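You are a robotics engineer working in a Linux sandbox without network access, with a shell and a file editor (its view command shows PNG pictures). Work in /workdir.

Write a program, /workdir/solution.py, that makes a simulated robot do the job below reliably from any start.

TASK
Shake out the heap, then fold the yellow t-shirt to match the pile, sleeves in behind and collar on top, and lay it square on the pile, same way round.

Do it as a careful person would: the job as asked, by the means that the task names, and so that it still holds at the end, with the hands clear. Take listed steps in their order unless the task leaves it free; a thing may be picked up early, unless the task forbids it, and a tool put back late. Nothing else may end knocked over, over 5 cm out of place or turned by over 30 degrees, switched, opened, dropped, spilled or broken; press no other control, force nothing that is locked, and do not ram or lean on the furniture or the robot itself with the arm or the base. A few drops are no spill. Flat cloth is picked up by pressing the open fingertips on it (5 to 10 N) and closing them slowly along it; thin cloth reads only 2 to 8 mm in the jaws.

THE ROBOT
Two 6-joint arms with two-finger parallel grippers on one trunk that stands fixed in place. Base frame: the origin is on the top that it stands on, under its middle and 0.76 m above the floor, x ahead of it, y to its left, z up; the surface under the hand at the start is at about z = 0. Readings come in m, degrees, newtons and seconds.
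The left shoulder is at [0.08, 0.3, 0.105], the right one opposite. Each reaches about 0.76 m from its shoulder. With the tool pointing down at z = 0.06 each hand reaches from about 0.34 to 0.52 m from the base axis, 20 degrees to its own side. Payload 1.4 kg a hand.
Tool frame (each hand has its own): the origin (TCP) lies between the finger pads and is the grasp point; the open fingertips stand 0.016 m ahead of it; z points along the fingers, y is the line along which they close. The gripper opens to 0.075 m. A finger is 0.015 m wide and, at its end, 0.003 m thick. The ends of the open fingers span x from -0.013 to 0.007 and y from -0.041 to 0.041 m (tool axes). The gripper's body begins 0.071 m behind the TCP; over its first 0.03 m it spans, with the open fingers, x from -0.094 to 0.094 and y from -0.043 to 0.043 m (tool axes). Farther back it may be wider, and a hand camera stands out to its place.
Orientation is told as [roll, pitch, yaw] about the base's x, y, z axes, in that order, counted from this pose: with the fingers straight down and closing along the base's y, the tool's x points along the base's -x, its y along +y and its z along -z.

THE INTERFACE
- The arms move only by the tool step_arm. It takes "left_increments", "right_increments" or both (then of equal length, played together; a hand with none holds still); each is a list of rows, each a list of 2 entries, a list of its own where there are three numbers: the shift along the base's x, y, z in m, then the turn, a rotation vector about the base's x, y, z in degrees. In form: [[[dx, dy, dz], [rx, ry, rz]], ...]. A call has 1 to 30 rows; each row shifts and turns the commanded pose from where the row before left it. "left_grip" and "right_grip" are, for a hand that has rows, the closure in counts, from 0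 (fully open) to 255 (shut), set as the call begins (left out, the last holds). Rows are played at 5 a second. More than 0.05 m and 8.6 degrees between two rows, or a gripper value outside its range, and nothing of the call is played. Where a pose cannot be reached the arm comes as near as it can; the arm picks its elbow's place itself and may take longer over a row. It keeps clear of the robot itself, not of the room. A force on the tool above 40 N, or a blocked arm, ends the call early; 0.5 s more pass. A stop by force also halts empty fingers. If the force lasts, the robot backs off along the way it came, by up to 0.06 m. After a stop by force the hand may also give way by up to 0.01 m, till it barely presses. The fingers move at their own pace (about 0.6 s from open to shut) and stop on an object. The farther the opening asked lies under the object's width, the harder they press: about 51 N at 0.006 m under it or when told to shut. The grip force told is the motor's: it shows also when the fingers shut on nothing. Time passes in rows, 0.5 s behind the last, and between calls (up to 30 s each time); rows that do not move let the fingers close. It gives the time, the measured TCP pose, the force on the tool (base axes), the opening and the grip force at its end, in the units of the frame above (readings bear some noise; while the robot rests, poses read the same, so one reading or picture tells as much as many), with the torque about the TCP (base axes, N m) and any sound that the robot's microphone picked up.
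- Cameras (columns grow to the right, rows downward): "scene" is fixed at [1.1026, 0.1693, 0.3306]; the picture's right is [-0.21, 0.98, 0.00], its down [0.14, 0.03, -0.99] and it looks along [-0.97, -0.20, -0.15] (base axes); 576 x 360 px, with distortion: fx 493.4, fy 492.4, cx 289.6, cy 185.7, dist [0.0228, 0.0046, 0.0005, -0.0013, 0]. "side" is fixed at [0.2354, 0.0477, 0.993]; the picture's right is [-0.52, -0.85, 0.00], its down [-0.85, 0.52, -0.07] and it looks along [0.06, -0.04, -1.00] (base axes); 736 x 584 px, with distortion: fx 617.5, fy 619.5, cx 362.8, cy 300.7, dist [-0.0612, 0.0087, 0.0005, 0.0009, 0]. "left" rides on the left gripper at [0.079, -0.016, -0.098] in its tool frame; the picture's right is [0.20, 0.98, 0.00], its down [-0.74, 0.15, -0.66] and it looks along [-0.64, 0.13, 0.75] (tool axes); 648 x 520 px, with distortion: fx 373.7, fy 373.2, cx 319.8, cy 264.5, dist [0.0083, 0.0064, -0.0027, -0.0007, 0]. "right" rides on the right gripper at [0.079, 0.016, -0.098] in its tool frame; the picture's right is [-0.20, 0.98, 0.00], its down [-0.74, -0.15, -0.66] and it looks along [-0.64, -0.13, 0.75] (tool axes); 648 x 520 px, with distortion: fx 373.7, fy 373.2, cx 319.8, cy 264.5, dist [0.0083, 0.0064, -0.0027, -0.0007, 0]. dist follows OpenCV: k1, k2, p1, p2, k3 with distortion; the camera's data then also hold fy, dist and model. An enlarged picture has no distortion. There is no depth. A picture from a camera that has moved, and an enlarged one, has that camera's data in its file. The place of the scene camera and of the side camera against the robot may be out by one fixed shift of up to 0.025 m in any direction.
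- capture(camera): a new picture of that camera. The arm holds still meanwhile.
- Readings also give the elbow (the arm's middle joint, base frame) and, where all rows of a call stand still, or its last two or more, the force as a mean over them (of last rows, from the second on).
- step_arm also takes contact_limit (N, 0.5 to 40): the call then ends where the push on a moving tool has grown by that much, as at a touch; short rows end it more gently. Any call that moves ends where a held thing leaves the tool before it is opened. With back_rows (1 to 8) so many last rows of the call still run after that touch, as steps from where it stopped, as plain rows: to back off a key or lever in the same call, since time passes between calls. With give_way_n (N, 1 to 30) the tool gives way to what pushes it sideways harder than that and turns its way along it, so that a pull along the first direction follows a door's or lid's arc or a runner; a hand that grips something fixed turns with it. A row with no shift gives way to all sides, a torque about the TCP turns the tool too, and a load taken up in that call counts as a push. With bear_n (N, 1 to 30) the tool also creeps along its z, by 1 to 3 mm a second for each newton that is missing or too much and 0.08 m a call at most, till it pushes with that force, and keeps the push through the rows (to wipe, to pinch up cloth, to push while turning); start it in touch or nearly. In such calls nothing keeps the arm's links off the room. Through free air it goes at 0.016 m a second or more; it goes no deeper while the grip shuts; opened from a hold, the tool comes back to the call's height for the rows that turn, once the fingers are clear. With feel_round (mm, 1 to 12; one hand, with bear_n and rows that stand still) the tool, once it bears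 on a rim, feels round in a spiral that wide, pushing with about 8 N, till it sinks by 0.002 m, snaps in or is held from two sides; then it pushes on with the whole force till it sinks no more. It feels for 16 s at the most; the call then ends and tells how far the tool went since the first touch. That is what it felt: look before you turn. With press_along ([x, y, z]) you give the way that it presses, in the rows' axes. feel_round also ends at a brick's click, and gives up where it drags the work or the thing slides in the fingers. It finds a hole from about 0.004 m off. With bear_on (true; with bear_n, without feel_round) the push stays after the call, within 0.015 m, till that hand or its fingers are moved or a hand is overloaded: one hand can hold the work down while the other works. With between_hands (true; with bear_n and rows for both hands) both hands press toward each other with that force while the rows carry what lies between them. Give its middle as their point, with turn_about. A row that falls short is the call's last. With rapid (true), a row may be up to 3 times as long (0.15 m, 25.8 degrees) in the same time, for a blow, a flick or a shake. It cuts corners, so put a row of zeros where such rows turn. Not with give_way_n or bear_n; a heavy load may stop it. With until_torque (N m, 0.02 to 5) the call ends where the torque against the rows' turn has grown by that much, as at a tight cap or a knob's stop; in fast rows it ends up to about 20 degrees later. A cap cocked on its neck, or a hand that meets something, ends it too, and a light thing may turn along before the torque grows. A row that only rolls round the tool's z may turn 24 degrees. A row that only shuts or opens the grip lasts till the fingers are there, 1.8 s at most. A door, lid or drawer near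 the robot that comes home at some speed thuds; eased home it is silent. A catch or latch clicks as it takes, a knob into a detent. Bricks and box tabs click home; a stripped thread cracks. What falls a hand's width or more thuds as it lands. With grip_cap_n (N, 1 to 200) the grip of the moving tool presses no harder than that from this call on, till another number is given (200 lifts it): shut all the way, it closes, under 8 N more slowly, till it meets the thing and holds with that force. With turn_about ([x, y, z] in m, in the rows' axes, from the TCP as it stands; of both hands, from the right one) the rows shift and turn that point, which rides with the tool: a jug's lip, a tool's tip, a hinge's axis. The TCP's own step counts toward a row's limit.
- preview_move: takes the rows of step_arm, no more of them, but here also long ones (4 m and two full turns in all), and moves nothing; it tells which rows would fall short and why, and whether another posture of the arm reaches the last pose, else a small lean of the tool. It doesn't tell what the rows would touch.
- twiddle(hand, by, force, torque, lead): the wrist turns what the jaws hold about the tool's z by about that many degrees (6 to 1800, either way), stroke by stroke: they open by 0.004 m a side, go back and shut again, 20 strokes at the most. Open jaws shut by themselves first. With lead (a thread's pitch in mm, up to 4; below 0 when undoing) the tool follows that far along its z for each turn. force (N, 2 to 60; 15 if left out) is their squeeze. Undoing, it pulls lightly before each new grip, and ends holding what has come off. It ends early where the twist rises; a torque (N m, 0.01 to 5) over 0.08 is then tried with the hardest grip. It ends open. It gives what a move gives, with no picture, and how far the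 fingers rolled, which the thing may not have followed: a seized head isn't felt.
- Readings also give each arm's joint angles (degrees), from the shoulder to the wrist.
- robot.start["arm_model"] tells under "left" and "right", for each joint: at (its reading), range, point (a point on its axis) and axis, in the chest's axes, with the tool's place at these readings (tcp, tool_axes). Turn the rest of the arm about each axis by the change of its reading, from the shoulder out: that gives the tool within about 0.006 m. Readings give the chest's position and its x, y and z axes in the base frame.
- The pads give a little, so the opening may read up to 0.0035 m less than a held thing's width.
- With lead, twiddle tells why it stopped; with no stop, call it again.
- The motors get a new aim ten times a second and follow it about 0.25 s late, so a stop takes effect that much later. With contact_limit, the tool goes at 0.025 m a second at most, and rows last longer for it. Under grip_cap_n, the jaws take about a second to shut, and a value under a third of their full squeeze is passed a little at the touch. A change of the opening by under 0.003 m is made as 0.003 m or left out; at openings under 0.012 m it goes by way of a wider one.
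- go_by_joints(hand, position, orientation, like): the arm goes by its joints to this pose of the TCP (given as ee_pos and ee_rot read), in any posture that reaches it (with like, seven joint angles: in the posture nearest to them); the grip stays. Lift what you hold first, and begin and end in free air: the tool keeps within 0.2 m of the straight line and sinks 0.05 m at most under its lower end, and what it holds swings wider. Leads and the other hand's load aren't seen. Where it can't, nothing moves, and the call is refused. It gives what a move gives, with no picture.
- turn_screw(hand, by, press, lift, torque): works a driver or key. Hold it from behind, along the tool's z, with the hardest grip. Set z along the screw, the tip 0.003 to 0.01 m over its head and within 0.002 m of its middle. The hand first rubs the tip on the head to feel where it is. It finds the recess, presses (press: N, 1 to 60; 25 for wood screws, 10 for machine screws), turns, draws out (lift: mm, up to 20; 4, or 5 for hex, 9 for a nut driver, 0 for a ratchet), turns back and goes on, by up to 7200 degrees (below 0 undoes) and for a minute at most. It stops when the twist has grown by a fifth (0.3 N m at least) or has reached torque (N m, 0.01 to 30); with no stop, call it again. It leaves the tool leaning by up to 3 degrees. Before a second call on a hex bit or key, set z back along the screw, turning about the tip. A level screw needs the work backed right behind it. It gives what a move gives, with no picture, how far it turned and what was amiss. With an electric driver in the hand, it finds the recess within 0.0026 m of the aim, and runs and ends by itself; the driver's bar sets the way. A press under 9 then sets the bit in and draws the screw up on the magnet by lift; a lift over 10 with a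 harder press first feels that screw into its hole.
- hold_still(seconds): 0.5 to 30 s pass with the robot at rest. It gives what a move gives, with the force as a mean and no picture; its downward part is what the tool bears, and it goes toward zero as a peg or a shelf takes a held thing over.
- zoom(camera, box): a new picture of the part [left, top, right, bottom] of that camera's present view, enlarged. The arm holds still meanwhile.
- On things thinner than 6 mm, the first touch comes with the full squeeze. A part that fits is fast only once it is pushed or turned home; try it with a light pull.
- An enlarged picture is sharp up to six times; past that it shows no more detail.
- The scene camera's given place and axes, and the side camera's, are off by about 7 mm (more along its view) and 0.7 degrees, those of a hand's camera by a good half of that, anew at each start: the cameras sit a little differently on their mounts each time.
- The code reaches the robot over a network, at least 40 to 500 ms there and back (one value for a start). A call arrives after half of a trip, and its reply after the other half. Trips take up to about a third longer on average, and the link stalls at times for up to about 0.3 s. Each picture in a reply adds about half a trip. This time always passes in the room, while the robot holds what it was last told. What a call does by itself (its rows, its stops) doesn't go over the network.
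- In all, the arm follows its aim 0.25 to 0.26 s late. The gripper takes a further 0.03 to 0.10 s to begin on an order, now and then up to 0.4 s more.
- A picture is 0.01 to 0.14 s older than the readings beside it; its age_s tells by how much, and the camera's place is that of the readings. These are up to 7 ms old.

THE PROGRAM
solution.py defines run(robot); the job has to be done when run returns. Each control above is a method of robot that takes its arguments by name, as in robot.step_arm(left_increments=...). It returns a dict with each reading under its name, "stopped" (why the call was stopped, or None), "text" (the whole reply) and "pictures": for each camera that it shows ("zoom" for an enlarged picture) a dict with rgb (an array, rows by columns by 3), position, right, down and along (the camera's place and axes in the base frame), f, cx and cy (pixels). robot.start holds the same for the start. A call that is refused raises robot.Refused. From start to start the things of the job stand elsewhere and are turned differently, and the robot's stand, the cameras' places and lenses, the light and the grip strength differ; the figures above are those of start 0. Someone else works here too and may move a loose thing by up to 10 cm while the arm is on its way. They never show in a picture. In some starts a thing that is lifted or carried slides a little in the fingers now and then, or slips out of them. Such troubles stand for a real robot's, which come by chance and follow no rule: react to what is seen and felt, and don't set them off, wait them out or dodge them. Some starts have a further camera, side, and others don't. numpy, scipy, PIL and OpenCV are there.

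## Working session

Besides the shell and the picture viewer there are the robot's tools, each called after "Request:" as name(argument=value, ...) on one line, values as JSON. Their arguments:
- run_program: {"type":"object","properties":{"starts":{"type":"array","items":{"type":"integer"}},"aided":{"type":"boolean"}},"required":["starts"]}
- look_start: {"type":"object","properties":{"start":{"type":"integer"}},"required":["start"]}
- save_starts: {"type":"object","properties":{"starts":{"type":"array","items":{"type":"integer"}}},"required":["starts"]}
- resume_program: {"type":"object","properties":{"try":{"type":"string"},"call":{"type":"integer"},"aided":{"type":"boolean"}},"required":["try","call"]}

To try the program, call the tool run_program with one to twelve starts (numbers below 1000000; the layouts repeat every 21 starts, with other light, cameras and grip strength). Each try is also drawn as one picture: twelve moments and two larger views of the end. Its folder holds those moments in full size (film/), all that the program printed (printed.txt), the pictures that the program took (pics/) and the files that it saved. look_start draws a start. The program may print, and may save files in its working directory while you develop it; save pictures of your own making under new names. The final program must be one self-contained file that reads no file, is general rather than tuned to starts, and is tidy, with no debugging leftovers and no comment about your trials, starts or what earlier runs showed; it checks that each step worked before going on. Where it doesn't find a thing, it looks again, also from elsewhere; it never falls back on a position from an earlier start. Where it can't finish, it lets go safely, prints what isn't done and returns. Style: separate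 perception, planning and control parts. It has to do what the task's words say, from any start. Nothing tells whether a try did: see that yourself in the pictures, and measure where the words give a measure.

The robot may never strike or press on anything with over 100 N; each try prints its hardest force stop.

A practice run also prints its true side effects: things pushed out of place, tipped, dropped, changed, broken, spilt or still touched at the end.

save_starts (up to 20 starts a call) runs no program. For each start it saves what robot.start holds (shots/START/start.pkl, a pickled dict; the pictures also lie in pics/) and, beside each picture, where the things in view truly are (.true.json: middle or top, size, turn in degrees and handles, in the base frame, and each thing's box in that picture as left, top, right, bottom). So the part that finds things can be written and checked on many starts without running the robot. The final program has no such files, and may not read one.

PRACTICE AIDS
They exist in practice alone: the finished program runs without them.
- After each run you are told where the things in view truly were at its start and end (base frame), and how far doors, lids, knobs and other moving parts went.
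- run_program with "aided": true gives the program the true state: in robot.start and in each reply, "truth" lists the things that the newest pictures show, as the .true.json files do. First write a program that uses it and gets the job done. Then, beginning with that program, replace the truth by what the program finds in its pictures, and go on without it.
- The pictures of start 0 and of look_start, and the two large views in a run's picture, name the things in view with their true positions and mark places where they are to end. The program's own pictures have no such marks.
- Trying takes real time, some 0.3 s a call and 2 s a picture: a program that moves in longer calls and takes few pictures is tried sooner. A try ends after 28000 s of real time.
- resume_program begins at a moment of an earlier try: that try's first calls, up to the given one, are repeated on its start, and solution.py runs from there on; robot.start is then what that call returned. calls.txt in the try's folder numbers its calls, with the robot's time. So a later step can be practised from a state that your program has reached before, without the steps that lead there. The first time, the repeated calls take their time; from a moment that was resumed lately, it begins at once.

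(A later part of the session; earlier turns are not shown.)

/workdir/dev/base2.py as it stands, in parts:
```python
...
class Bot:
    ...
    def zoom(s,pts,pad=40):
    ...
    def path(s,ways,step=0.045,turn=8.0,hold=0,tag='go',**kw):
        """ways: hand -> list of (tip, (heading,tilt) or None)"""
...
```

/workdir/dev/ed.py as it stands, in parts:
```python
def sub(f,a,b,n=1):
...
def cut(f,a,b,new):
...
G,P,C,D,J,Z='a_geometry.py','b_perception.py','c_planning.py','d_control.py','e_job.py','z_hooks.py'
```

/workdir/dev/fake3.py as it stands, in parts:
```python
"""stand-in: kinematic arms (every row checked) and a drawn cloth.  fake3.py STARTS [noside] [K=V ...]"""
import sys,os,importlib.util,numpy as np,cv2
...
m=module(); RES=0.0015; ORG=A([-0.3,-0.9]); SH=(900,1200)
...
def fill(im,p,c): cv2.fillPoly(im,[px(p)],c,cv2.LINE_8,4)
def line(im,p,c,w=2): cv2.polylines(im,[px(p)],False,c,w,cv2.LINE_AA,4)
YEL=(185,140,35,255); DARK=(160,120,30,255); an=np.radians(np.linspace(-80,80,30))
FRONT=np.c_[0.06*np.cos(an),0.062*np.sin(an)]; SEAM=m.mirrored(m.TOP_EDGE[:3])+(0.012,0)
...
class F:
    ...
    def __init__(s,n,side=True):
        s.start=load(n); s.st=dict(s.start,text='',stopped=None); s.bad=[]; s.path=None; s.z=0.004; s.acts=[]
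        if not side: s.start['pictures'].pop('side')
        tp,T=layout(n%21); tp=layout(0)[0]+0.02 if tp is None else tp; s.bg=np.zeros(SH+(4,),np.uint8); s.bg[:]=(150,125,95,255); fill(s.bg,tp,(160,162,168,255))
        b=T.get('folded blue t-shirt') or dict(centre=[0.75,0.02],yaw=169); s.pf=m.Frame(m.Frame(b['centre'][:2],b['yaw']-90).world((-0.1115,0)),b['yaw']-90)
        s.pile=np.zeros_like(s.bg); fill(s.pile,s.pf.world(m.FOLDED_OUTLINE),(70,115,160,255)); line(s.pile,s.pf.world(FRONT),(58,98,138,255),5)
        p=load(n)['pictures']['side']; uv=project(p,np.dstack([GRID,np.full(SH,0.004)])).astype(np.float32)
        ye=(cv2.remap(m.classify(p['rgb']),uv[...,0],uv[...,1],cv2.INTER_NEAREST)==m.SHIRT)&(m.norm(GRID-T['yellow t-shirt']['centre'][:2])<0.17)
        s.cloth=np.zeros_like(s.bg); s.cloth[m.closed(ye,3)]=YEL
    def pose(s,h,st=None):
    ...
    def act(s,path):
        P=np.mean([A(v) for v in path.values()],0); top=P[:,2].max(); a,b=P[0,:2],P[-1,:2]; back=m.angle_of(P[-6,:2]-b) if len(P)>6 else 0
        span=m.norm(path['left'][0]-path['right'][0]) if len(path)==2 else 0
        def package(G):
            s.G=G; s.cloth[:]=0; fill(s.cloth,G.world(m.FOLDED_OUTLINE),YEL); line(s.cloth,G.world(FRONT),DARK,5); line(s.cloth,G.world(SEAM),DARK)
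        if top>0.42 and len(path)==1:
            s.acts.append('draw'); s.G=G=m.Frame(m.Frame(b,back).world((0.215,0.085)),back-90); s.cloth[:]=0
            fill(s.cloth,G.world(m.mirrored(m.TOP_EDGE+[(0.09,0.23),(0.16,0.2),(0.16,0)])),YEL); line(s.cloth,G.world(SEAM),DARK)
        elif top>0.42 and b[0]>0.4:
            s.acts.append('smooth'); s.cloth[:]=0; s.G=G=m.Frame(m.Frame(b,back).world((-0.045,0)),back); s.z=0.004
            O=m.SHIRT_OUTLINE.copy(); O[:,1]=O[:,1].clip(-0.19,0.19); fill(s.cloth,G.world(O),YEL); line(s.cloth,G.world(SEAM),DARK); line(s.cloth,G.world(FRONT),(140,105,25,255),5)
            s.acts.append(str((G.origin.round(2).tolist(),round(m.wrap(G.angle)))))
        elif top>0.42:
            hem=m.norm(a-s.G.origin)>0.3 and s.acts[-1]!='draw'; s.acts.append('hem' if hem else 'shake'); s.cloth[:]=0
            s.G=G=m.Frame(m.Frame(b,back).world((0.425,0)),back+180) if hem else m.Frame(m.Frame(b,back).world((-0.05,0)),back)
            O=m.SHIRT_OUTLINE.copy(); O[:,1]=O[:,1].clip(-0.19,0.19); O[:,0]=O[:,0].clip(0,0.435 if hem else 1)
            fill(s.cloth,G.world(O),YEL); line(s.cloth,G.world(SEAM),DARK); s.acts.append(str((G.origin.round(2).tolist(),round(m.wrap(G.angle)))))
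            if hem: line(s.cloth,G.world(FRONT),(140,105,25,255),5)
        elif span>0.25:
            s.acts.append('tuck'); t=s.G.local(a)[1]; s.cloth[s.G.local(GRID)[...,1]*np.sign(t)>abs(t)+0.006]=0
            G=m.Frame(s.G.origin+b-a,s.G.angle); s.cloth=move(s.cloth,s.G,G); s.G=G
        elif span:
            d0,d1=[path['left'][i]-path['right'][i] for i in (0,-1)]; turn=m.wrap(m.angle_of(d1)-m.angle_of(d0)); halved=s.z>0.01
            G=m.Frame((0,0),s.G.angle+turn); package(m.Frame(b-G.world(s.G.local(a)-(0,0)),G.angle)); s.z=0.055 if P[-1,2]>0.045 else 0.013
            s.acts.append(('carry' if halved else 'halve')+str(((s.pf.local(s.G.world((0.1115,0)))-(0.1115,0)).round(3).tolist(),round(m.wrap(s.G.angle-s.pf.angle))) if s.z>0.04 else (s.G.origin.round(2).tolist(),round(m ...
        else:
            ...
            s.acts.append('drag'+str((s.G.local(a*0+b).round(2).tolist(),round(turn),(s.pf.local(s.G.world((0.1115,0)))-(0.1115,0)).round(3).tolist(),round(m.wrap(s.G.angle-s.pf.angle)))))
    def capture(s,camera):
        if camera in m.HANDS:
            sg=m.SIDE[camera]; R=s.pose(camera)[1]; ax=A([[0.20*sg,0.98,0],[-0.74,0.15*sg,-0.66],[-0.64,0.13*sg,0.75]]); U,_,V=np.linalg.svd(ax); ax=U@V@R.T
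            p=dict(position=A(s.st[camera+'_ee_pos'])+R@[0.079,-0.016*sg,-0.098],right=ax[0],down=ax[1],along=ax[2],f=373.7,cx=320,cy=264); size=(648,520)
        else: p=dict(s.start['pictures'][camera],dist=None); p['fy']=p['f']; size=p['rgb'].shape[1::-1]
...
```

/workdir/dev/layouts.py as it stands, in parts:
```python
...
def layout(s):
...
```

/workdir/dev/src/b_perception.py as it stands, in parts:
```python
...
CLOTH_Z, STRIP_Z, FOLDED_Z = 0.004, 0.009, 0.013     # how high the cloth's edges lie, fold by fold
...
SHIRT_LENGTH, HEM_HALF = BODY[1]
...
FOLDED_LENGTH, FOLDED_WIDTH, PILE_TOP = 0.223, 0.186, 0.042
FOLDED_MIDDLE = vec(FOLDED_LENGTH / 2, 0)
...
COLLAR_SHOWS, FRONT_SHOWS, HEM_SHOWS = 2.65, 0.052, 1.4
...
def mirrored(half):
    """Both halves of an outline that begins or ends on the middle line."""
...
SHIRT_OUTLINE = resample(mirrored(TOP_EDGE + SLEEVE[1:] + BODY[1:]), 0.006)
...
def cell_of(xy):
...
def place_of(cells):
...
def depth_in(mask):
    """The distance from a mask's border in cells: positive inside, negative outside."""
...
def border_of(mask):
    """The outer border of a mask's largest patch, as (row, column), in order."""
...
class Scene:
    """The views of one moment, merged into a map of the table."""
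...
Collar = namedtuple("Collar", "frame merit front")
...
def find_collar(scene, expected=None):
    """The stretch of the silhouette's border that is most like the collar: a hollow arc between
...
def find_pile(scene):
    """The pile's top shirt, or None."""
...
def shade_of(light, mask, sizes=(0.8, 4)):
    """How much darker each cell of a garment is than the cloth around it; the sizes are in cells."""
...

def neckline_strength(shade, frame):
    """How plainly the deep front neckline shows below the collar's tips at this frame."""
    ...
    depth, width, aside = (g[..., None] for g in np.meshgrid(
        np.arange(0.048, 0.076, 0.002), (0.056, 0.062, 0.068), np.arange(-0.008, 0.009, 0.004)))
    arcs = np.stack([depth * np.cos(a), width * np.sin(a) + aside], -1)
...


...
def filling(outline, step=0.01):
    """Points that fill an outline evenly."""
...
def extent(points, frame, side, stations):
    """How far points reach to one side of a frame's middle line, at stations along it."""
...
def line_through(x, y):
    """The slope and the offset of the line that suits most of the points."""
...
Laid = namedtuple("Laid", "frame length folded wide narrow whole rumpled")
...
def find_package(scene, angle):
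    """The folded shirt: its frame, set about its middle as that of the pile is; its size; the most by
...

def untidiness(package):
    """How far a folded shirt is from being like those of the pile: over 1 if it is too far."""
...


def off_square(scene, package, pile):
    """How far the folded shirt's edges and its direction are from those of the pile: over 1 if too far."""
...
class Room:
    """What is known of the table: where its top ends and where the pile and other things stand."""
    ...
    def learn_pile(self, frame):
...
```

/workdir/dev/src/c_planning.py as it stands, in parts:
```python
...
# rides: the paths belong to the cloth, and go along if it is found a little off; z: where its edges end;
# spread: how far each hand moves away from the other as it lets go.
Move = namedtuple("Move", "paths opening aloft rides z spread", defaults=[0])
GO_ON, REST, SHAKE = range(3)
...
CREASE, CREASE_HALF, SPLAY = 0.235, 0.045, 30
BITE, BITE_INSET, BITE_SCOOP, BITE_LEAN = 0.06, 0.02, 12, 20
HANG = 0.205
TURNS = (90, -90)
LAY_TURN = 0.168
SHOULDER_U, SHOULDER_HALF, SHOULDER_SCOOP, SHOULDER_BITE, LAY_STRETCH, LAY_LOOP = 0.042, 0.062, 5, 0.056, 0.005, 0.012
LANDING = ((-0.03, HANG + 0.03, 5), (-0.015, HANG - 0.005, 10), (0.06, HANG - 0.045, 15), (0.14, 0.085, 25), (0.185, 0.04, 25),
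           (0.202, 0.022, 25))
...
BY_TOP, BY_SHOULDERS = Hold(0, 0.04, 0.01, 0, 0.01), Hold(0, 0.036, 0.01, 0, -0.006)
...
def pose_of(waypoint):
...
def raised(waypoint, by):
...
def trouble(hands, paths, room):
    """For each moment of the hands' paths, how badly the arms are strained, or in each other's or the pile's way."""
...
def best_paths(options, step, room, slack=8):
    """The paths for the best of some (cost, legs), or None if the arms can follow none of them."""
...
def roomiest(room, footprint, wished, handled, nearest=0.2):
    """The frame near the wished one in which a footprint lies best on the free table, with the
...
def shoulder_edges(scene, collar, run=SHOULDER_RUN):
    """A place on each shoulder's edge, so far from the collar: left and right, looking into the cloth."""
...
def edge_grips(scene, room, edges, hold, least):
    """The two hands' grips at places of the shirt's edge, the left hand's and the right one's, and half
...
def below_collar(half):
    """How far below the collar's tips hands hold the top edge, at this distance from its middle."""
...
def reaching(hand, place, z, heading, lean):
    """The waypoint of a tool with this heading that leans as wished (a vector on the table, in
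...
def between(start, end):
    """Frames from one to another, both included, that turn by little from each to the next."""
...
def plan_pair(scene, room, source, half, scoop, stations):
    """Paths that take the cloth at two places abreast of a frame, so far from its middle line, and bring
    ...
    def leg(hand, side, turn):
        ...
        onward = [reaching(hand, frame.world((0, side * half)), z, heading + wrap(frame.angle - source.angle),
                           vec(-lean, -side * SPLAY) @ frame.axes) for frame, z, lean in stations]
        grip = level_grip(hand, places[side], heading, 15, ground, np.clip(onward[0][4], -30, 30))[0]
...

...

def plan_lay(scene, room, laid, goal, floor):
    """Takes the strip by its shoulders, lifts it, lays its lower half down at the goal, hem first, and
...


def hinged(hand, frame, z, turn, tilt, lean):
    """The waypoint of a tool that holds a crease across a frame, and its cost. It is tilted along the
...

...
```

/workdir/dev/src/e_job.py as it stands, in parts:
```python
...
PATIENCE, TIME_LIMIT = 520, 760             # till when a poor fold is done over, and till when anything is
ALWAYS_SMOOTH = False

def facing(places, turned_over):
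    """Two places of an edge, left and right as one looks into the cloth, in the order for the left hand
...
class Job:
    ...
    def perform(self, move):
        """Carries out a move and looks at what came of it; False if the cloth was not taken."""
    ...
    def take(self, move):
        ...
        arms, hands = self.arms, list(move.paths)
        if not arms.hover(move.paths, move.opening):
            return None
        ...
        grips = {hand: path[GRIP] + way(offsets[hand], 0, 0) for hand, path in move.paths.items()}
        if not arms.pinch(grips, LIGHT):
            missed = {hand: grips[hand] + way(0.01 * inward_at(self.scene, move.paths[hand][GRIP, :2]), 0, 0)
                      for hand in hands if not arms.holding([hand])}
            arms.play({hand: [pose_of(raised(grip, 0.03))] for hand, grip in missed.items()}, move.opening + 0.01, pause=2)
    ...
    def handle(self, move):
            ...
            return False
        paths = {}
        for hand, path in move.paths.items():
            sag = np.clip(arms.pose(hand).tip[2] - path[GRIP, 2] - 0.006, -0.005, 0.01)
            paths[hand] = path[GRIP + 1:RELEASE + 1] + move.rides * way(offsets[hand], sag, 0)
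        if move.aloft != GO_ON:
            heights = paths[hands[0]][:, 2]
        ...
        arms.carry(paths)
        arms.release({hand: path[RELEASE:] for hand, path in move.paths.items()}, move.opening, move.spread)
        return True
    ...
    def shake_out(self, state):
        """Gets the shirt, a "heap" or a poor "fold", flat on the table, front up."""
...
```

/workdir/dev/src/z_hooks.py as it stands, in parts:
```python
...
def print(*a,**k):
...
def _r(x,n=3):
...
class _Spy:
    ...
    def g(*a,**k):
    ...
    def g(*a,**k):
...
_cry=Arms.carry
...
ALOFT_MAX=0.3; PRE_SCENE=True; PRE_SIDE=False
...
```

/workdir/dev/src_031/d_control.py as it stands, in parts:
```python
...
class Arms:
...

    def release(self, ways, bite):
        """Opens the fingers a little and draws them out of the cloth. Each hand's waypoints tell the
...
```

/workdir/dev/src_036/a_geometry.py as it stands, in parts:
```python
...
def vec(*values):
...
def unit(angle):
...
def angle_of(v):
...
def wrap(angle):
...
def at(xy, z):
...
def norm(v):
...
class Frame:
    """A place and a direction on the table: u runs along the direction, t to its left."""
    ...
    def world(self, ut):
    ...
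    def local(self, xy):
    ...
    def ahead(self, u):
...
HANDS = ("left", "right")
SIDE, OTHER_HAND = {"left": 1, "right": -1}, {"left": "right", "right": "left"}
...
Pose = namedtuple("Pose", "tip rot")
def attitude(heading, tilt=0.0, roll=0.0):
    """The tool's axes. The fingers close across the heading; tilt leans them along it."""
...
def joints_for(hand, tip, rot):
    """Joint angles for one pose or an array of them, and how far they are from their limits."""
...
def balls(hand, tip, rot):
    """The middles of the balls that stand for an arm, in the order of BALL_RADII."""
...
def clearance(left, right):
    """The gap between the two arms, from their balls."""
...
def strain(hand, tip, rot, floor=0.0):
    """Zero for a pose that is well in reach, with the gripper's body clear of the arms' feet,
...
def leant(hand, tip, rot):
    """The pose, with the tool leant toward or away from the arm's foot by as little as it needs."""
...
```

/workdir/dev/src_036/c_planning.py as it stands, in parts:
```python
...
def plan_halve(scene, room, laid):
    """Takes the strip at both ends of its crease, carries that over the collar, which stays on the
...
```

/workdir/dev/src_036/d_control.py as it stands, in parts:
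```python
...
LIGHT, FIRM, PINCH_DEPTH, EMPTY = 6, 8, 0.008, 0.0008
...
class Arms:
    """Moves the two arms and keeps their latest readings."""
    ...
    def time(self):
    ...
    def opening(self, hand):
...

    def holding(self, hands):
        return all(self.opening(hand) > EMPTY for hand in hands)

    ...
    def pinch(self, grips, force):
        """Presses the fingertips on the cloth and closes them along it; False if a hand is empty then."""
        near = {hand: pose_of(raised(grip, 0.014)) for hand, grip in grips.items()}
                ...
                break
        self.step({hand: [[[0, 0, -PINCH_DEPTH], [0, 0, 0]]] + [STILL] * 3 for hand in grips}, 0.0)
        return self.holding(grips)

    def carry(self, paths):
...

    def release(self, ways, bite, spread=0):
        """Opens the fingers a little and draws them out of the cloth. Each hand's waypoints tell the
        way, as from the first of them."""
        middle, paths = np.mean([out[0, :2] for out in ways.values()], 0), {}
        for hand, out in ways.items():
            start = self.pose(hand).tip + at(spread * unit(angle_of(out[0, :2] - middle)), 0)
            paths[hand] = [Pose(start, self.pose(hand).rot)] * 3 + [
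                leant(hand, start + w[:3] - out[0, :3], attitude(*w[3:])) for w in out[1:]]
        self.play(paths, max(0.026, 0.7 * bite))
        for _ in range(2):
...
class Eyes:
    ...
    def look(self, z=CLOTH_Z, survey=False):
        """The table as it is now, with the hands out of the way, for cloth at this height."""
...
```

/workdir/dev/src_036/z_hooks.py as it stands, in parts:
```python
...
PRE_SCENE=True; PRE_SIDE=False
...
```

```bash
cd /workdir/dev; cp -r src src_038; cat ed.py; cat v36.py; cat > e1.py <<'E'
from ed import *
# ---------------- perception
sub(P,'''def untidiness(package):''','''Halved = namedtuple("Halved", "frame length flanks crooked neckline")


def find_halved(scene, expected):
    """The shirt with its lower half behind its upper one, near the expected frame: its frame, set about
    its middle as that of the pile is; its length; how far its crease runs to each side of the collar;
    how crooked that is; and how plainly the neckline shows."""
    frame, lanes = expected, np.arange(-0.11, 0.111, 0.005)
    for _ in range(3):
        crease = extent(scene.points, Frame(frame.origin, frame.angle - 90), 1, -lanes)
        slope, offset = line_through(lanes, crease)
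        crooked = np.percentile(np.abs(crease - offset - slope * lanes), 90)
        frame = Frame(frame.world((offset - FOLDED_LENGTH, 0)), frame.angle - math.degrees(math.atan(slope)))
        flanks = vec(*(extent(scene.points, frame, side, [FOLDED_LENGTH - 0.018])[0] for side in (1, -1)))
        frame = Frame(frame.world((0, (flanks[0] - flanks[1]) / 2)), frame.angle)
    u, t = frame.local(scene.points).T
    length = FOLDED_LENGTH - np.percentile(u[np.abs(t) < 0.09], 0.3)
    shade = shade_of(scene.light, scene.shirt)
    asides = np.arange(-0.03, 0.031, 0.002)
    necklines = [max(neckline_strength(shade, Frame(frame.world((u, aside)), frame.angle), (0,)) for u in (-0.02, 0, 0.02))
                 for aside in asides]
    aside = asides[np.argmax(ndimage.gaussian_filter1d(necklines, 1.5))] * (max(necklines) > FRONT_SHOWS)
    return Halved(Frame(frame.world(((FOLDED_LENGTH - length) / 2, aside)), frame.angle), length,
                  flanks.mean() + vec(-aside, aside), crooked, max(necklines))


def untidiness(package):''')
sub(P,'def neckline_strength(shade, frame):','def neckline_strength(shade, frame, asides=(-0.008, -0.004, 0, 0.004, 0.008)):')
sub(P,'(0.056, 0.062, 0.068), np.arange(-0.008, 0.009, 0.004)))','(0.056, 0.062, 0.068), asides))')
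# ---------------- planning
sub(C,"vec(-lean, -side * SPLAY) @ frame.axes)","vec(-lean, -side * SPLAY * (0.13 - half) / 0.085) @ frame.axes)")
cut(C,'def plan_lay(','def hinged(','''def plan_halve(scene, room, laid, goal):
    """Takes the open shirt at two places across its middle, lifts it till both halves hang, and draws it
    down onto the table, ends first, so that it lies at the goal with its lower half behind."""
    source = laid.frame.ahead(WAIST)
    stations = [(source.ahead(-0.05), 0.11, 0)]
    stations += [(frame, HALVING[0][1], 5) for frame in between(source.ahead(-0.15), goal.ahead(HALVING[0][0]))]
    stations += [(goal.ahead(u), z, lean) for u, z, lean in HALVING[1:]]
    paths = plan_pair(scene, room, source, WAIST_HALF, 0, stations)
    return paths and Move(paths, 0.034, REST, True, STRIP_Z)


def plan_double(scene, room, edges, goal):
    """Lifts the open shirt by its shoulders, shakes it out, lays its lower half down, hem first, and its
    upper half back over that, so that it lies at the goal."""
    found = edge_grips(scene, room, edges, BY_SHOULDERS, 0.098)
    if found is None:
        return None
    grips, half = found
    held = below_collar(half)
    hang = SHIRT_LENGTH - held + LAY_STRETCH
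    turned = 1 if abs(wrap(goal.angle - angle_of(edges[0] - edges[1]) + 90)) < 90 else -1
    heading = wrap(goal.angle + 90 - 90 * turned)
    stations = ((0.07, 0.22), (0.1, 0.48), (HEM_U - 0.01, hang + 0.025), (HEM_U + 0.07, hang - 0.05),
                (LAY_TURN, hang + HEM_U + 0.02 - LAY_TURN), (LAY_TURN, FOLDED_LENGTH - held - 0.01), (0.12, 0.09),
                (held + 0.012, 0.045), (held, 0.026))
    legs = {hand: [grip, raised(grip, 0.025)]
            + [reaching(hand, goal.world((u, turned * SIDE[hand] * half)), z, heading, 20 * unit(heading))
               for u, z in stations] for hand, grip in grips.items()}
    paths = best_paths([(0, legs)], 0.04, room, 20)
    return paths and Move(paths, BY_SHOULDERS.opening, SHAKE, False, STRIP_Z)


def flank(frame, side, t):
    """The frame on a halved shirt's side fold, so far from its middle line, that looks outward."""
    return Frame(frame.world((FLANK_U, side * t)), frame.angle + side * 90)


def plan_wrap(scene, room, halved, pile):
    """Takes the halved shirt on the line of one side's fold and lifts it till it hangs. Lays the other
    side on the pile, the body back over that, and the held side behind the body as it comes down."""
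    for side in sorted((1, -1), key=lambda side: norm(flank(pile, side, 0.1).origin)):
        source, goal = flank(halved.frame, side, FLANK_LINE), flank(pile, side, FLANK_END)
        stations = [(source.ahead(-0.05), 0.11, 0), (source.ahead(-0.12), 0.25, 10)]
        stations += [(frame, PILE_TOP + WRAPPING[0][1], WRAPPING[0][2])
                     for frame in between(source.ahead(-0.14), goal.ahead(-WRAPPING[0][0]))]
        stations += [(goal.ahead(-d), PILE_TOP + z, lean) for d, z, lean in WRAPPING[1:]]
        paths = plan_pair(scene, room, source, FLANK_HALF, 0, stations)
        if paths:
            return Move(paths, FLANK_BITE, REST, True, PILE_TOP + FOLDED_Z)
    return None


def halving_place(room, laid, pile, turn):
    """A frame for the halved shirt on the table, turned from the open one's toward the pile's by so much at most."""
    angle = laid.frame.angle + np.clip(wrap(pile.angle - laid.frame.angle), -turn, turn)
    footprint = filling(mirrored([(0, 0.1), (0.05, 0.2), (FOLDED_LENGTH, 0.17)]), 0.02)
    handled = [(hand, FLANK_U + end * FLANK_HALF, side * FLANK_LINE) for hand in HANDS for side in (1, -1) for end in (1, -1)]
    return roomiest(room, footprint, Frame((0.36, 0), angle).ahead(-0.12), handled)


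''')
cut(C,'LAY_TURN = 0.168','LANDING = ','''LAY_TURN, LAY_STRETCH, HEM_U = 0.215, 0.005, 0.012
WAIST, WAIST_HALF = 0.224, 0.112
HALVING = ((-0.02, 0.24, 5), (-0.005, 0.205, 10), (0.07, 0.16, 15), (0.15, 0.08, 20), (0.195, 0.035, 25), (0.212, 0.014, 25))
FLANK_U, FLANK_HALF, FLANK_LINE, FLANK_END, FLANK_BITE = 0.118, 0.062, 0.081, 0.07, 0.06
WRAPPING = ((0.0, 0.335, 30), (0.06, 0.28, 30), (0.14, 0.2, 30), (0.14, 0.15, 30), (0.115, 0.105, 30), (0.05, 0.052, 35), (0, 0.028, 35))
''')
E
python3 e1.py; python3 build.py
cat > t22.py <<'E'
"""feasibility of halve/double/wrap from flat scenes, for all piles"""
import sys,os,time
from plib2 import *
from layouts import layout
np.set_printoptions(linewidth=200,suppress=True)
_s=m.suited; got=[]
def s2(legs,step,room,slack=8):
    r=_s(legs,step,room,slack); got.append(r); return r
m.suited=s2
def why():
    if not got: print('      no options'); return
    paths,eff=min(got,key=lambda g:g[1]); tr=np.sqrt(m.trouble(paths,np.array(list(paths.values())),room)); print('      effort',round(eff,1),len(tr))
    bad=np.flatnonzero(tr>3)
    for i in bad[::max(1,len(bad)//3)][:4]:
        ps={h:m.pose_of(p[i]) for h,p in paths.items()}
        print('     ',i,round(tr[i],1),[(h[0],np.round(p.tip,2).tolist(),np.round(m.joints_for(h,*p)[0]).astype(int).tolist(),round(float(m.strain(h,*p)),1)) for h,p in ps.items()],'gap',round(m.clearance(*(m.balls(h,*p) for h,p in ps.items())).min(),3))
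def tried(name,f,*a):
    got.clear(); t=time.process_time(); r=f(*a); print('   ',name,'ok' if r else 'NO','%.1fs'%(time.process_time()-t),[round(g[1],1) for g in got])
    if not r and os.environ.get('WHY'): why()
    return r
for kv in sys.argv[2:]:
    if '=' in kv: setattr(m,kv.split('=')[0],eval(kv.split('=')[1]))
for n in eval('['+sys.argv[1]+']'):
    tp,T=layout(n); b=T.get('folded blue t-shirt') or dict(centre=[0.75,0.02],yaw=169); pile=m.Frame(b['centre'][:2],b['yaw']-90).ahead(-0.1115)
    tp=layout(0)[0]+0.02 if tp is None else tp
    room=m.Room(); room.labels[:]=m.OTHER; cv2.fillPoly(room.labels,[np.round(m.cell_of(tp)[:,::-1]).astype(np.int32)],m.TABLE); room.learn_pile(pile)
    handled=[(h,u,m.SIDE[h]*t) for h in m.HANDS for u,t in((0.012,0.13),(0.4,0.085))]
    lay=m.roomiest(room,m.HEM_FIRST,m.Frame((m.LAY_X,0),0),handled); F=m.Frame(lay.world((0.425,0)),lay.angle+180)
    sc=m.Scene.__new__(m.Scene); sc.z=0.004; mask=np.zeros(m.MAP_SHAPE,np.uint8); cv2.fillPoly(mask,[np.round(m.cell_of(F.world(m.SHIRT_OUTLINE))[:,::-1]).astype(np.int32)],1)
    sc.shirt=mask>0; sc.depth=m.depth_in(sc.shirt)*m.CELL; sc.border=m.place_of(m.border_of(sc.shirt))
    laid=m.Laid(F,0.43,[],0,0,1,0); goal=m.halving_place(room,laid,pile,float(os.environ.get('TURN',45)))
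    print(n,'pile',m._r(pile.ahead(0.1115)),'flat',m._r(F),'goal',m._r(goal.ahead(0.12)))
    if 'w' not in sys.argv:
        tried('halve',m.plan_halve,sc,room,laid,goal)
        tried('double',m.plan_double,sc,room,m.facing(m.shoulder_edges(sc,m.Collar(F,3,1)),None),goal)
    tried('wrap',m.plan_wrap,sc,room,m.Halved(goal,0.225,0,0,0),pile)
E
(WHY=1 python3 t22.py 2,5,8 > o1.txt &  WHY=1 python3 t22.py 0,3,12 > o2.txt; wait); cat o1.txt o2.txt; rm -f log.txt
```

```text
def sub(f,a,b,n=1):
    s=open('/workdir/dev/src/'+f).read(); assert s.count(a)>=1,(f,a); assert n==0 or s.count(a)==n,(f,a,s.count(a)); open('/workdir/dev/src/'+f,'w').write(s.replace(a,b))
def cut(f,a,b,new):
    s=open('/workdir/dev/src/'+f).read(); i=s.index(a); j=s.index(b,i) if b else len(s); open('/workdir/dev/src/'+f,'w').write(s[:i]+new+s[j:])
G,P,C,D,J,Z='a_geometry.py','b_perception.py','c_planning.py','d_control.py','e_job.py','z_hooks.py'
H1=dict(BY_HEM='Hold(0.018,0.034,0.01,80,-0.004)'); S=dict(ALWAYS_SMOOTH=True)
V={2:{},4:{**H1,**S},5:S,19:H1,0:{},3:S,12:{},13:{**H1,**S},17:H1,37:{},29:{},35:{**H1,**S}}
2 pile ([0.339, 0.272], 170.0) flat ([0.573, -0.034], 174.0) goal ([0.36, -0.02], 170.0)
    halve ok 1.2s [np.float64(0.6)]
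    double ok 4.4s [np.float64(0.2)]
    wrap ok 5.3s [np.float64(3.2), np.float64(2.2)]
5 pile ([0.299, 0.301], -160.0) flat ([0.575, 0.0], -180.0) goal ([0.36, 0.0], -160.0)
    halve ok 1.4s [np.float64(0.1)]
    double ok 5.6s [np.float64(0.1)]
    wrap ok 7.1s [np.float64(11.0), np.float64(4.3)]
8 pile ([0.713, -0.03], 79.0) flat ([0.575, 0.0], -180.0) goal ([0.36, 0.0], 135.0)
    halve ok 1.5s [np.float64(0.1)]
    double ok 2.7s [np.float64(0.1)]
    wrap NO 17.9s [np.float64(28.8), np.float64(28.6), np.float64(109.0), np.float64(182.1)]
      effort 28.6 55
      36 20.3 [('l', [0.79, 0.02, 0.24], [-21, 80, 14, -15, -12, 80], 19.0), ('r', [0.77, -0.1, 0.24], [15, 57, 35, 7, 13, -55], 0.0)] gap 0.07
0 pile ([0.313, -0.337], 46.0) flat ([0.551, -0.09], 165.0) goal ([0.355, -0.033], 123.0)
    halve ok 1.4s [np.float64(0.1)]
    double ok 3.7s [np.float64(0.1)]
    wrap ok 10.1s [np.float64(58.7), np.float64(26.0), np.float64(34.8), np.float64(1.7)]
3 pile ([0.418, -0.363], 31.0) flat ([0.551, -0.09], 165.0) goal ([0.355, -0.023], 123.0)
    halve ok 2.1s [np.float64(0.1)]
    double ok 1.7s [np.float64(0.2)]
    wrap NO 5.1s [np.float64(136.9), np.float64(137.1), np.float64(240.9), np.float64(232.6)]
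      effort 136.9 58
      41 22.7 [('l', [0.49, -0.35, 0.28], [-57, 77, 14, -13, -13, 96], 21.6), ('r', [0.39, -0.42, 0.28], [-18, -11, 85, 63, 7, -48], 0.0)] gap 0.064
      43 35.0 [('l', [0.51, -0.39, 0.24], [-57, 80, 14, -14, -13, 90], 34.2), ('r', [0.41, -0.45, 0.24], [-24, -7, 90, 55, 10, -53], 0.0)] gap 0.062
      45 32.2 [('l', [0.51, -0.39, 0.19], [-57, 84, 14, -14, -13, 90], 31.4), ('r', [0.41, -0.45, 0.19], [-24, -9, 104, 44, 11, -52], 0.0)] gap 0.061
      47 21.2 [('l', [0.5, -0.37, 0.15], [-57, 87, 14, -13, -13, 92], 20.0), ('r', [0.39, -0.43, 0.15], [-21, -13, 117, 36, 10, -50], 0.0)] gap 0.06
12 pile ([0.325, -0.364], 76.0) flat ([0.527, -0.132], 159.0) goal ([0.333, -0.069], 123.0)
    halve ok 1.6s [np.float64(0.1)]
    double ok 3.8s [np.float64(0.3)]
    wrap ok 3.6s [np.float64(1.4), np.float64(7.4)]
```

```bash
cd /workdir/dev; (WHY=1 python3 t22.py 4,6,9,10,15,19,16,18 w > o1.txt &  WHY=1 python3 t22.py 0,1,7,11,13,17,20 w > o2.txt; wait); cat o1.txt o2.txt | sed 's/np.float64//g'; rm -f log.txt
```

```text
4 pile ([0.324, 0.264], -157.0) flat ([0.584, -0.022], 177.0) goal ([0.36, -0.04], -157.0)
    wrap ok 7.4s [(3.4), (30.9)]
6 pile ([0.307, 0.287], -178.0) flat ([0.575, 0.0], -180.0) goal ([0.36, -0.01], -178.0)
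    wrap ok 4.0s [(4.9), (207.7)]
9 pile ([0.35, 0.301], -162.0) flat ([0.575, 0.0], -180.0) goal ([0.36, -0.01], -162.0)
    wrap ok 10.0s [(9.6), (9.6), (1.7), (141.9)]
10 pile ([0.356, 0.271], -170.0) flat ([0.584, -0.022], 177.0) goal ([0.36, -0.03], -170.0)
    wrap ok 5.0s [(3.2), (3.0)]
15 pile ([0.319, 0.272], 165.0) flat ([0.573, -0.034], 174.0) goal ([0.359, -0.026], 168.0)
    wrap ok 8.1s [(5.7), (3.4)]
19 pile ([0.338, 0.268], 175.0) flat ([0.584, -0.022], 177.0) goal ([0.36, -0.036], 178.0)
    wrap ok 4.2s [(4.4), (2.4)]
16 pile ([0.427, -0.306], 65.0) flat ([0.575, 0.0], -180.0) goal ([0.36, 0.0], 135.0)
    wrap ok 1.9s [(0.8)]
18 pile ([0.426, -0.307], 36.0) flat ([0.573, -0.034], 174.0) goal ([0.36, 0.0], 129.0)
    wrap ok 6.3s [(1.1), (1.4)]
0 pile ([0.313, -0.337], 46.0) flat ([0.551, -0.09], 165.0) goal ([0.355, -0.033], 123.0)
    wrap ok 11.4s [(58.7), (26.0), (34.8), (1.7)]
1 pile ([0.344, -0.373], 52.0) flat ([0.527, -0.132], 159.0) goal ([0.333, -0.069], 123.0)
    wrap ok 7.7s [(1.1), (1.2)]
7 pile ([0.342, -0.329], 38.0) flat ([0.551, -0.09], 165.0) goal ([0.355, -0.033], 123.0)
    wrap ok 2.4s [(0.8)]
11 pile ([0.325, -0.281], 59.0) flat ([0.556, -0.068], 168.0) goal ([0.33, 0.003], 129.0)
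    wrap ok 12.3s [(36.9), (15.6), (4.7), (0.2)]
13 pile ([0.309, -0.342], 41.0) flat ([0.527, -0.132], 159.0) goal ([0.323, -0.059], 123.0)
    wrap ok 16.6s [(29.4), (70.7), (3.9), (13.7)]
17 pile ([0.359, -0.322], 59.0) flat ([0.57, -0.056], 171.0) goal ([0.36, 0.0], 126.0)
    wrap ok 1.6s [(0.6)]
20 pile ([0.325, -0.264], 44.0) flat ([0.556, -0.068], 168.0) goal ([0.325, 0.006], 126.0)
    wrap ok 6.0s [(13.3), (68.4), (0.6)]
```

```bash
cd /workdir/dev; cat > e2.py <<'E'
from ed import *
sub(C,'''# spread: how far each hand moves away from the other as it lets go.
Move = namedtuple("Move", "paths opening aloft rides z spread", defaults=[0])''','''# thick: the least that the fingers should then hold.
Move = namedtuple("Move", "paths opening aloft rides z thick", defaults=[0])''')
sub(C,"PILE_TOP + FOLDED_Z)\n    return None","PILE_TOP + FOLDED_Z, TWO_LAYERS)\n    return None")
sub(C,"HANG = 0.205\n","HANG = 0.205\nTWO_LAYERS = 0.003\n")
sub(D,'''    def holding(self, hands):
        return all(self.opening(hand) > EMPTY for hand in hands)''','''    def holding(self, hands, thick=0):
        return all(self.opening(hand) > max(thick, EMPTY) for hand in hands)''')
sub(D,'''"""Presses the fingertips on the cloth and closes them along it; False if a hand is empty then."""''','''"""Presses the fingertips on the cloth and closes them along it."""''')
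sub(D,'''for hand in grips}, 0.0)
        return self.holding(grips)
''','''for hand in grips}, 0.0)
''')
sub(D,"def release(self, ways, bite, spread=0):","def release(self, ways, bite):")
sub(D,'''        middle, paths = np.mean([out[0, :2] for out in ways.values()], 0), {}
        for hand, out in ways.items():
            start = self.pose(hand).tip + at(spread * unit(angle_of(out[0, :2] - middle)), 0)
            paths[hand] = [Pose(start, self.pose(hand).rot)] * 3 + [
                leant(hand, start + w[:3] - out[0, :3], attitude(*w[3:])) for w in out[1:]]
''','''        paths = {}
        for hand, out in ways.items():
            start = self.pose(hand)
            paths[hand] = [start] * 3 + [leant(hand, start.tip + w[:3] - out[0, :3], attitude(*w[3:])) for w in out[1:]]
''')
sub(J,'''        if not arms.pinch(grips, LIGHT):
''','''        arms.pinch(grips, LIGHT)
        if not arms.holding(hands, move.thick):
''')
sub(J,"for hand in hands if not arms.holding([hand])}","for hand in hands if not arms.holding([hand], move.thick)}")
sub(J,"move.opening, move.spread)","move.opening)")
E
python3 e2.py
cat > exps/w1.py <<'E'
BY_DOUBLING=False; TWIST=45; ALOFT_MAX=0; PRE_SCENE=False; FILM=[False]
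def snap(spy,cam,point,radius,name):
    if cam not in spy.start['pictures']: return
    p=spy.start['pictures'][cam]; d=np.asarray(point)-p['position']; z=d@p['along']; c=np.array([d@p['right'],d@p['down']])*p['f']/z+(p['cx'],p['cy']); r=radius*p['f']/z
    H,W=p['rgb'].shape[:2]; r=min(r,H/2-1); c=np.clip(c,r,(W-r-1,H-r-1))
    try: z=spy.r.zoom(camera=cam,box=[int(c[0]-r),int(c[1]-r),int(c[0]+r),int(c[1]+r)])['pictures']['zoom']['rgb']; spy.n+=1
    except Exception as e: print('no zoom',repr(e)[:200]); return
    cv2.imwrite('snap_%03d_%s.png'%(spy.n,name),z[...,::-1])
def _cry3(self,paths):
    n=len(next(iter(paths.values()))); z=np.mean([p[:,2] for p in paths.values()],0)
    if not FILM[0]: return _cry(self,paths)
    cuts=[n] if z[-1]>0.2 else sorted({int(np.argmax(z<FILM[0]))+1,n}); a=0
    for b in cuts:
        r=_cry(self,{h:p[a:b] for h,p in paths.items()}); a=b; c=np.mean([self.pose(h).tip for h in paths],0)
        snap(self.robot,'scene',at(c,max(c[2]/2,0.08)),max(0.19,c[2]*0.62),'air')
    return r
Arms.carry=_cry3
_so=Job.shake_out
def _run(robot):
    job=Job(robot); job.scene=job.eyes.look(survey=True)
    laid=job.shake_out('heap'); pile=job.eyes.find_pile(job.scene)
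    for _ in range(3):
        goal=halving_place(job.room,laid,pile,TWIST)
        move=BY_DOUBLING and plan_double(job.scene,job.room,facing(shoulder_edges(job.scene,find_collar(job.scene)),None),goal) or plan_halve(job.scene,job.room,laid,goal)
        FILM[0]=0.2 if BY_DOUBLING else 0.12
        if job.perform(move): break
    halved=find_halved(job.scene,goal); snap(robot,'side',at(halved.frame.world(FOLDED_MIDDLE),0),0.27,'halved'); snap(robot,'scene',at(halved.frame.world(FOLDED_MIDDLE),0),0.25,'halved')
    pile=job.eyes.find_pile(job.scene); FILM[0]=0.21
    for _ in range(3):
        if job.perform(plan_wrap(job.scene,job.room,halved,pile)): break
        halved=find_halved(job.scene,halved.frame)
    p=find_package(job.scene,pile.angle); untidiness(p); off_square(job.scene,p,pile)
    for cam in ('side','scene'): snap(robot,cam,at(pile.world(FOLDED_MIDDLE),0.05),0.17,'end')
MAX_T=230
E
sed -i "s/laid.rumpled < 0.09 + 0.04 \* history.count(\"smooth\") and not (ALWAYS_SMOOTH and history\[-1\] == \"hem\")/laid.rumpled < SMOOTH + 0.04 * history.count(\"smooth\")/; s/^ALWAYS_SMOOTH = False/SMOOTH = 0.14/" src/e_job.py
cat > v39.py <<'E'
D=dict(BY_DOUBLING=True)
L45=dict(WRAPPING='((0.0,0.335,30),(0.06,0.28,30),(0.14,0.2,30),(0.14,0.15,30),(0.115,0.105,35),(0.05,0.052,45),(0,0.026,50))')
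N=dict(FLANK_BITE=0.05)
V={2:{},4:D,5:{**L45},6:{**D,**L45},10:N,15:{**D,**N},19:{},12:{},17:D,7:{**D,**L45},1:{**L45},37:D}
E
python3 build.py v39.py exps/w1.py
python3 - <<'E'
s=open('fake3.py').read()
a=s.index("        elif top>0.42 and b[0]>0.4:")
s=s[:a]+'''        elif span and getattr(s,'flat',0) and s.z<0.008 and not(top>0.42 and (b[0]>0.52 or b[0]<0.2)):
            d0,d1=[path['left'][i]-path['right'][i] for i in (0,-1)]; turn=m.wrap(m.angle_of(d1)-m.angle_of(d0)); G=m.Frame((0,0),s.G.angle+turn)
            s.G=G=m.Frame(b-G.world(s.G.local(a)-((0.012,0) if top<0.42 else 0)),G.angle); s.cloth[:]=0; s.z=0.009; O=m.SHIRT_OUTLINE.copy(); O[:,1]=O[:,1].clip(-0.21,0.21); O[:,0]=O[:,0].clip(0,0.226)
            fill(s.cloth,G.world(O),YEL); fill(s.cloth,G.world(m.mirrored([(0.012,0.153),(0.22,0.16)])),YEL); line(s.cloth,G.world(SEAM),DARK); line(s.cloth,G.world(FRONT),(140,105,25,255),5)
            s.acts.append(('double' if top>0.42 else 'halve')+str((G.origin.round(3).tolist(),round(m.wrap(G.angle)))))
'''+s[a:]
s=s.replace("if hem: line(","s.flat=hem\n            if hem: line(").replace("halved=s.z>0.01","halved=s.z>0.008").replace("package(m.Frame(b-G.world(s.G.local(a)-(0,0)),G.angle))","package(m.Frame(b-G.world(s.G.local(a)*(1,0.87)),G.angle))")
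s=s.replace("    def capture(s,camera):","    def zoom(s,camera,box): return dict(s.st,pictures={'zoom':dict(rgb=s.capture(camera)['pictures'][camera]['rgb'][box[1]:box[3],box[0]:box[2]])})\n    def capture(s,camera):")
open('fake4.py','w').write(s)
E
(python3 fake4.py 2,17 > o1.txt 2>&1 & python3 fake4.py 4,12 > o2.txt 2>&1; wait); cat o1.txt o2.txt; grep -h "find_halved\|MOVE\|none\|Error\|line " ../runs/fk_start{2,17}/log.txt | cut -c1-220
```

```text
2 t=120 draw shake ([0.17, -0.02], 3) hem ([0.6, 0.0], -180) halve([0.486, -0.044], 170) carry([-0.005, -0.001], 0) []
       (0, 1, 'r row 24 [0.3  0.16 0.47] margin 31 jump 27 crowd 0')
17 t=126 draw shake ([0.15, 0.08], -24) hem ([0.58, -0.06], 171) double([0.436, -0.103], 125) carry([-0.006, 0.0], 1) []
       (1, 1, 'l row 8 [0.55 0.11 0.25] margin 5 jump 26 crowd 0')
4 t=123 draw shake ([0.14, 0.0], 0) hem ([0.6, 0.0], -180) double([0.479, 0.019], -154) carry([-0.005, -0.002], 0) []
       (6, 2, 'l row 6 [0.25 0.25 0.3 ] margin -2 jump 19 crowd 0')
12 t=127 draw shake ([0.11, 0.07], -27) hem ([0.54, -0.15], 159) halve([0.4, -0.179], 125) carry([-0.006, -0.005], 1) []
       (0, 1, 'r row 27 [0.23 0.22 0.47] margin 32 jump 27 crowd 0')
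    MOVE draw   cpu 0.8 {'r': [[0.26,-0.01,0.0,144.84,4.04,-0.02],[0.32,-0.27,0.02,93.14,0.56,-3.5]]}
    MOVE shake   cpu 1.9 {'l': [[0.3,0.13,0.0,3.46,0.0,-0.02],[0.21,0.16,0.01,3.2,-11.21,-1.42]],'r': [[0.32,-0.24,0.0,3.46,0.0,0.01],[0.23,-0.2,0.01,2.67,-9.4,2.51]]}
    MOVE shake-hem   cpu 3.3 {'l': [[0.6,0.14,0.0,-61.74,38.38,-0.04],[0.17,0.14,0.01,-91.01,15.44,1.61]],'r': [[0.62,-0.13,0.0,60.97,37.45,0.01],[0.17,-0.14,0.01,90.87,15.45,-1.43]]}
    MOVE halve   cpu 1.8 {'l': [[0.36,0.11,0.0,87.29,2.62,-0.01],[0.29,0.11,0.01,77.19,-14.17,-25.13]],'r': [[0.37,-0.11,0.0,90.25,25.81,0.0],[0.25,-0.11,0.01,82.82,12.32,-24.62]]}
    find_halved [([0.476,-0.043],169.9),0.2202,[0.167,0.167],0.0008,0.1335]
    MOVE wrap   cpu 5.1 {'l': [[0.28,-0.09,0.0,-11.31,41.79,-0.01],[0.25,0.21,0.07,-9.47,28.52,22.35]],'r': [[0.41,-0.11,0.0,140.33,11.5,-0.05],[0.38,0.19,0.07,189.94,29.76,-57.01]]}
    MOVE draw   cpu 0.9 {'r': [[0.24,0.0,0.0,21.78,7.64,0.0],[0.29,-0.17,0.02,90.0,0.0,-0.0]]}
    MOVE shake   cpu 3.8 {'l': [[0.29,0.23,0.0,0.04,7.81,0.01],[0.27,0.23,0.01,-23.98,-5.13,0.41]],'r': [[0.29,-0.15,0.0,0.09,0.0,0.0],[0.12,-0.11,0.01,-24.0,-15.0,0.0]]}
    MOVE shake-hem   cpu 3.9 {'l': [[0.61,0.01,0.0,-56.02,41.22,0.01],[0.18,0.14,0.01,-88.0,17.16,-7.05]],'r': [[0.49,-0.22,0.0,55.96,5.64,-0.0],[0.14,-0.12,0.01,58.93,8.66,-27.67]]}
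    MOVE double   cpu 2.2 {'l': [[0.55,0.07,0.0,-9.91,28.98,0.05],[0.5,0.01,0.03,-53.61,23.74,1.98]],'r': [[0.51,-0.16,0.0,-9.29,9.57,-0.0],[0.31,-0.13,0.03,-53.98,19.98,-0.0]]}
    find_halved [([0.427,-0.098],125.1),0.2202,[0.167,0.167],0.0007,0.1333]
    MOVE wrap   cpu 2.8 {'l': [[0.26,0.0,0.0,-54.95,36.84,-0.0],[0.33,-0.23,0.07,-132.75,31.2,37.78]],'r': [[0.33,-0.1,0.0,-46.26,-31.19,-0.04],[0.26,-0.33,0.07,-109.3,-34.17,29.16]]}
```

```bash
cd /workdir/dev; python3 - <<'E'
from ed import *
sub(C,"angle = laid.frame.angle + np.clip(wrap(pile.angle - laid.frame.angle), -turn, turn)","angle = 180 - turn if abs(wrap(laid.frame.angle)) > 90 else turn")
E
sed -i 's/TWIST=45/TWIST=40/' exps/w1.py; python3 build.py v39.py exps/w1.py
(python3 fake4.py 2,5,6 > o1.txt 2>&1 & python3 fake4.py 7,1,15 > o2.txt 2>&1; wait); cat o1.txt o2.txt; grep -h "MOVE wrap\|none\|Error\|line " ../runs/fk_start{2,5,6,7,1,15}/log.txt | cut -c1-220
```

```text
2 t=118 draw shake ([0.17, -0.02], 3) hem ([0.6, 0.0], -180) halve([0.457, -0.115], 142) carry([-0.005, -0.002], 0) []
       (0, 1, 'r row 24 [0.3  0.16 0.47] margin 31 jump 27 crowd 0')
5 t=126 draw shake ([0.17, -0.04], 6) hem ([0.6, 0.0], -180) halve([0.459, -0.084], 140) carry([-0.006, -0.003], -1) []
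       (6, 4, 'l row 3 [0.26 0.22 0.37] margin -26 jump 39 crowd 0')
6 t=124 draw shake ([0.18, -0.02], 0) hem ([0.6, 0.0], -180) double([0.46, -0.093], 140) carry([0.001, -0.006], -3) []
7 t=133 draw shake ([0.14, 0.07], -24) hem ([0.57, -0.08], 168) double([0.45, -0.108], 142) carry([-0.0, -0.006], 2) []
1 t=132 draw shake ([0.11, 0.07], -27) hem ([0.54, -0.15], 159) halve([0.438, -0.144], 145) carry([-0.003, -0.001], 1) []
15 t=125 draw shake ([0.17, -0.02], 3) hem ([0.59, -0.04], 174) double([0.459, -0.102], 137) carry([-0.004, -0.001], 0) []
       (0, 1, 'r row 24 [0.32 0.14 0.47] margin 30 jump 26 crowd 0')
    MOVE wrap   cpu 1.8 {'l': [[0.26,-0.07,0.0,-37.48,39.34,0.01],[0.25,0.21,0.07,-14.47,24.18,26.55]],'r': [[0.35,-0.14,0.0,-40.48,-28.82,-0.0],[0.38,0.19,0.07,6.5,-13.01,61.94]]}
    MOVE wrap   cpu 7.3 {'l': [[0.26,-0.03,0.0,-39.18,40.86,0.11],[0.25,0.21,0.07,-1.43,48.96,27.76]],'r': [[0.35,-0.11,0.0,135.34,30.94,-0.05],[0.37,0.25,0.07,204.26,16.19,-77.35]]}
    MOVE wrap   cpu 15.5 {'l': [[0.46,0.01,0.0,-73.25,29.85,-0.15],[0.35,0.36,0.07,8.85,10.95,-43.3]],'r': [[0.36,0.09,0.0,-12.35,43.1,0.09],[0.23,0.35,0.07,1.28,36.59,69.84]]}
    MOVE wrap   cpu 2.9 {'l': [[0.25,-0.06,0.0,-37.23,41.27,-0.02],[0.35,-0.23,0.07,-163.22,28.62,57.28]],'r': [[0.35,-0.13,0.0,133.17,28.75,-0.02],[0.26,-0.31,0.07,56.41,26.97,-25.19]]}
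    MOVE wrap   cpu 3.5 {'l': [[0.24,-0.1,0.0,-34.37,40.95,-0.0],[0.33,-0.28,0.07,-145.31,26.55,55.61]],'r': [[0.34,-0.17,0.0,-33.57,-26.23,-0.01],[0.25,-0.37,0.07,-108.15,-30.87,38.74]]}
    MOVE wrap   cpu 13.4 {'l': [[0.37,0.08,0.0,-34.48,41.22,0.02],[0.26,0.36,0.07,-3.47,25.86,-31.39]],'r': [[0.46,-0.0,0.0,-8.45,11.29,0.24],[0.38,0.33,0.07,-15.08,-2.51,61.8]]}
```

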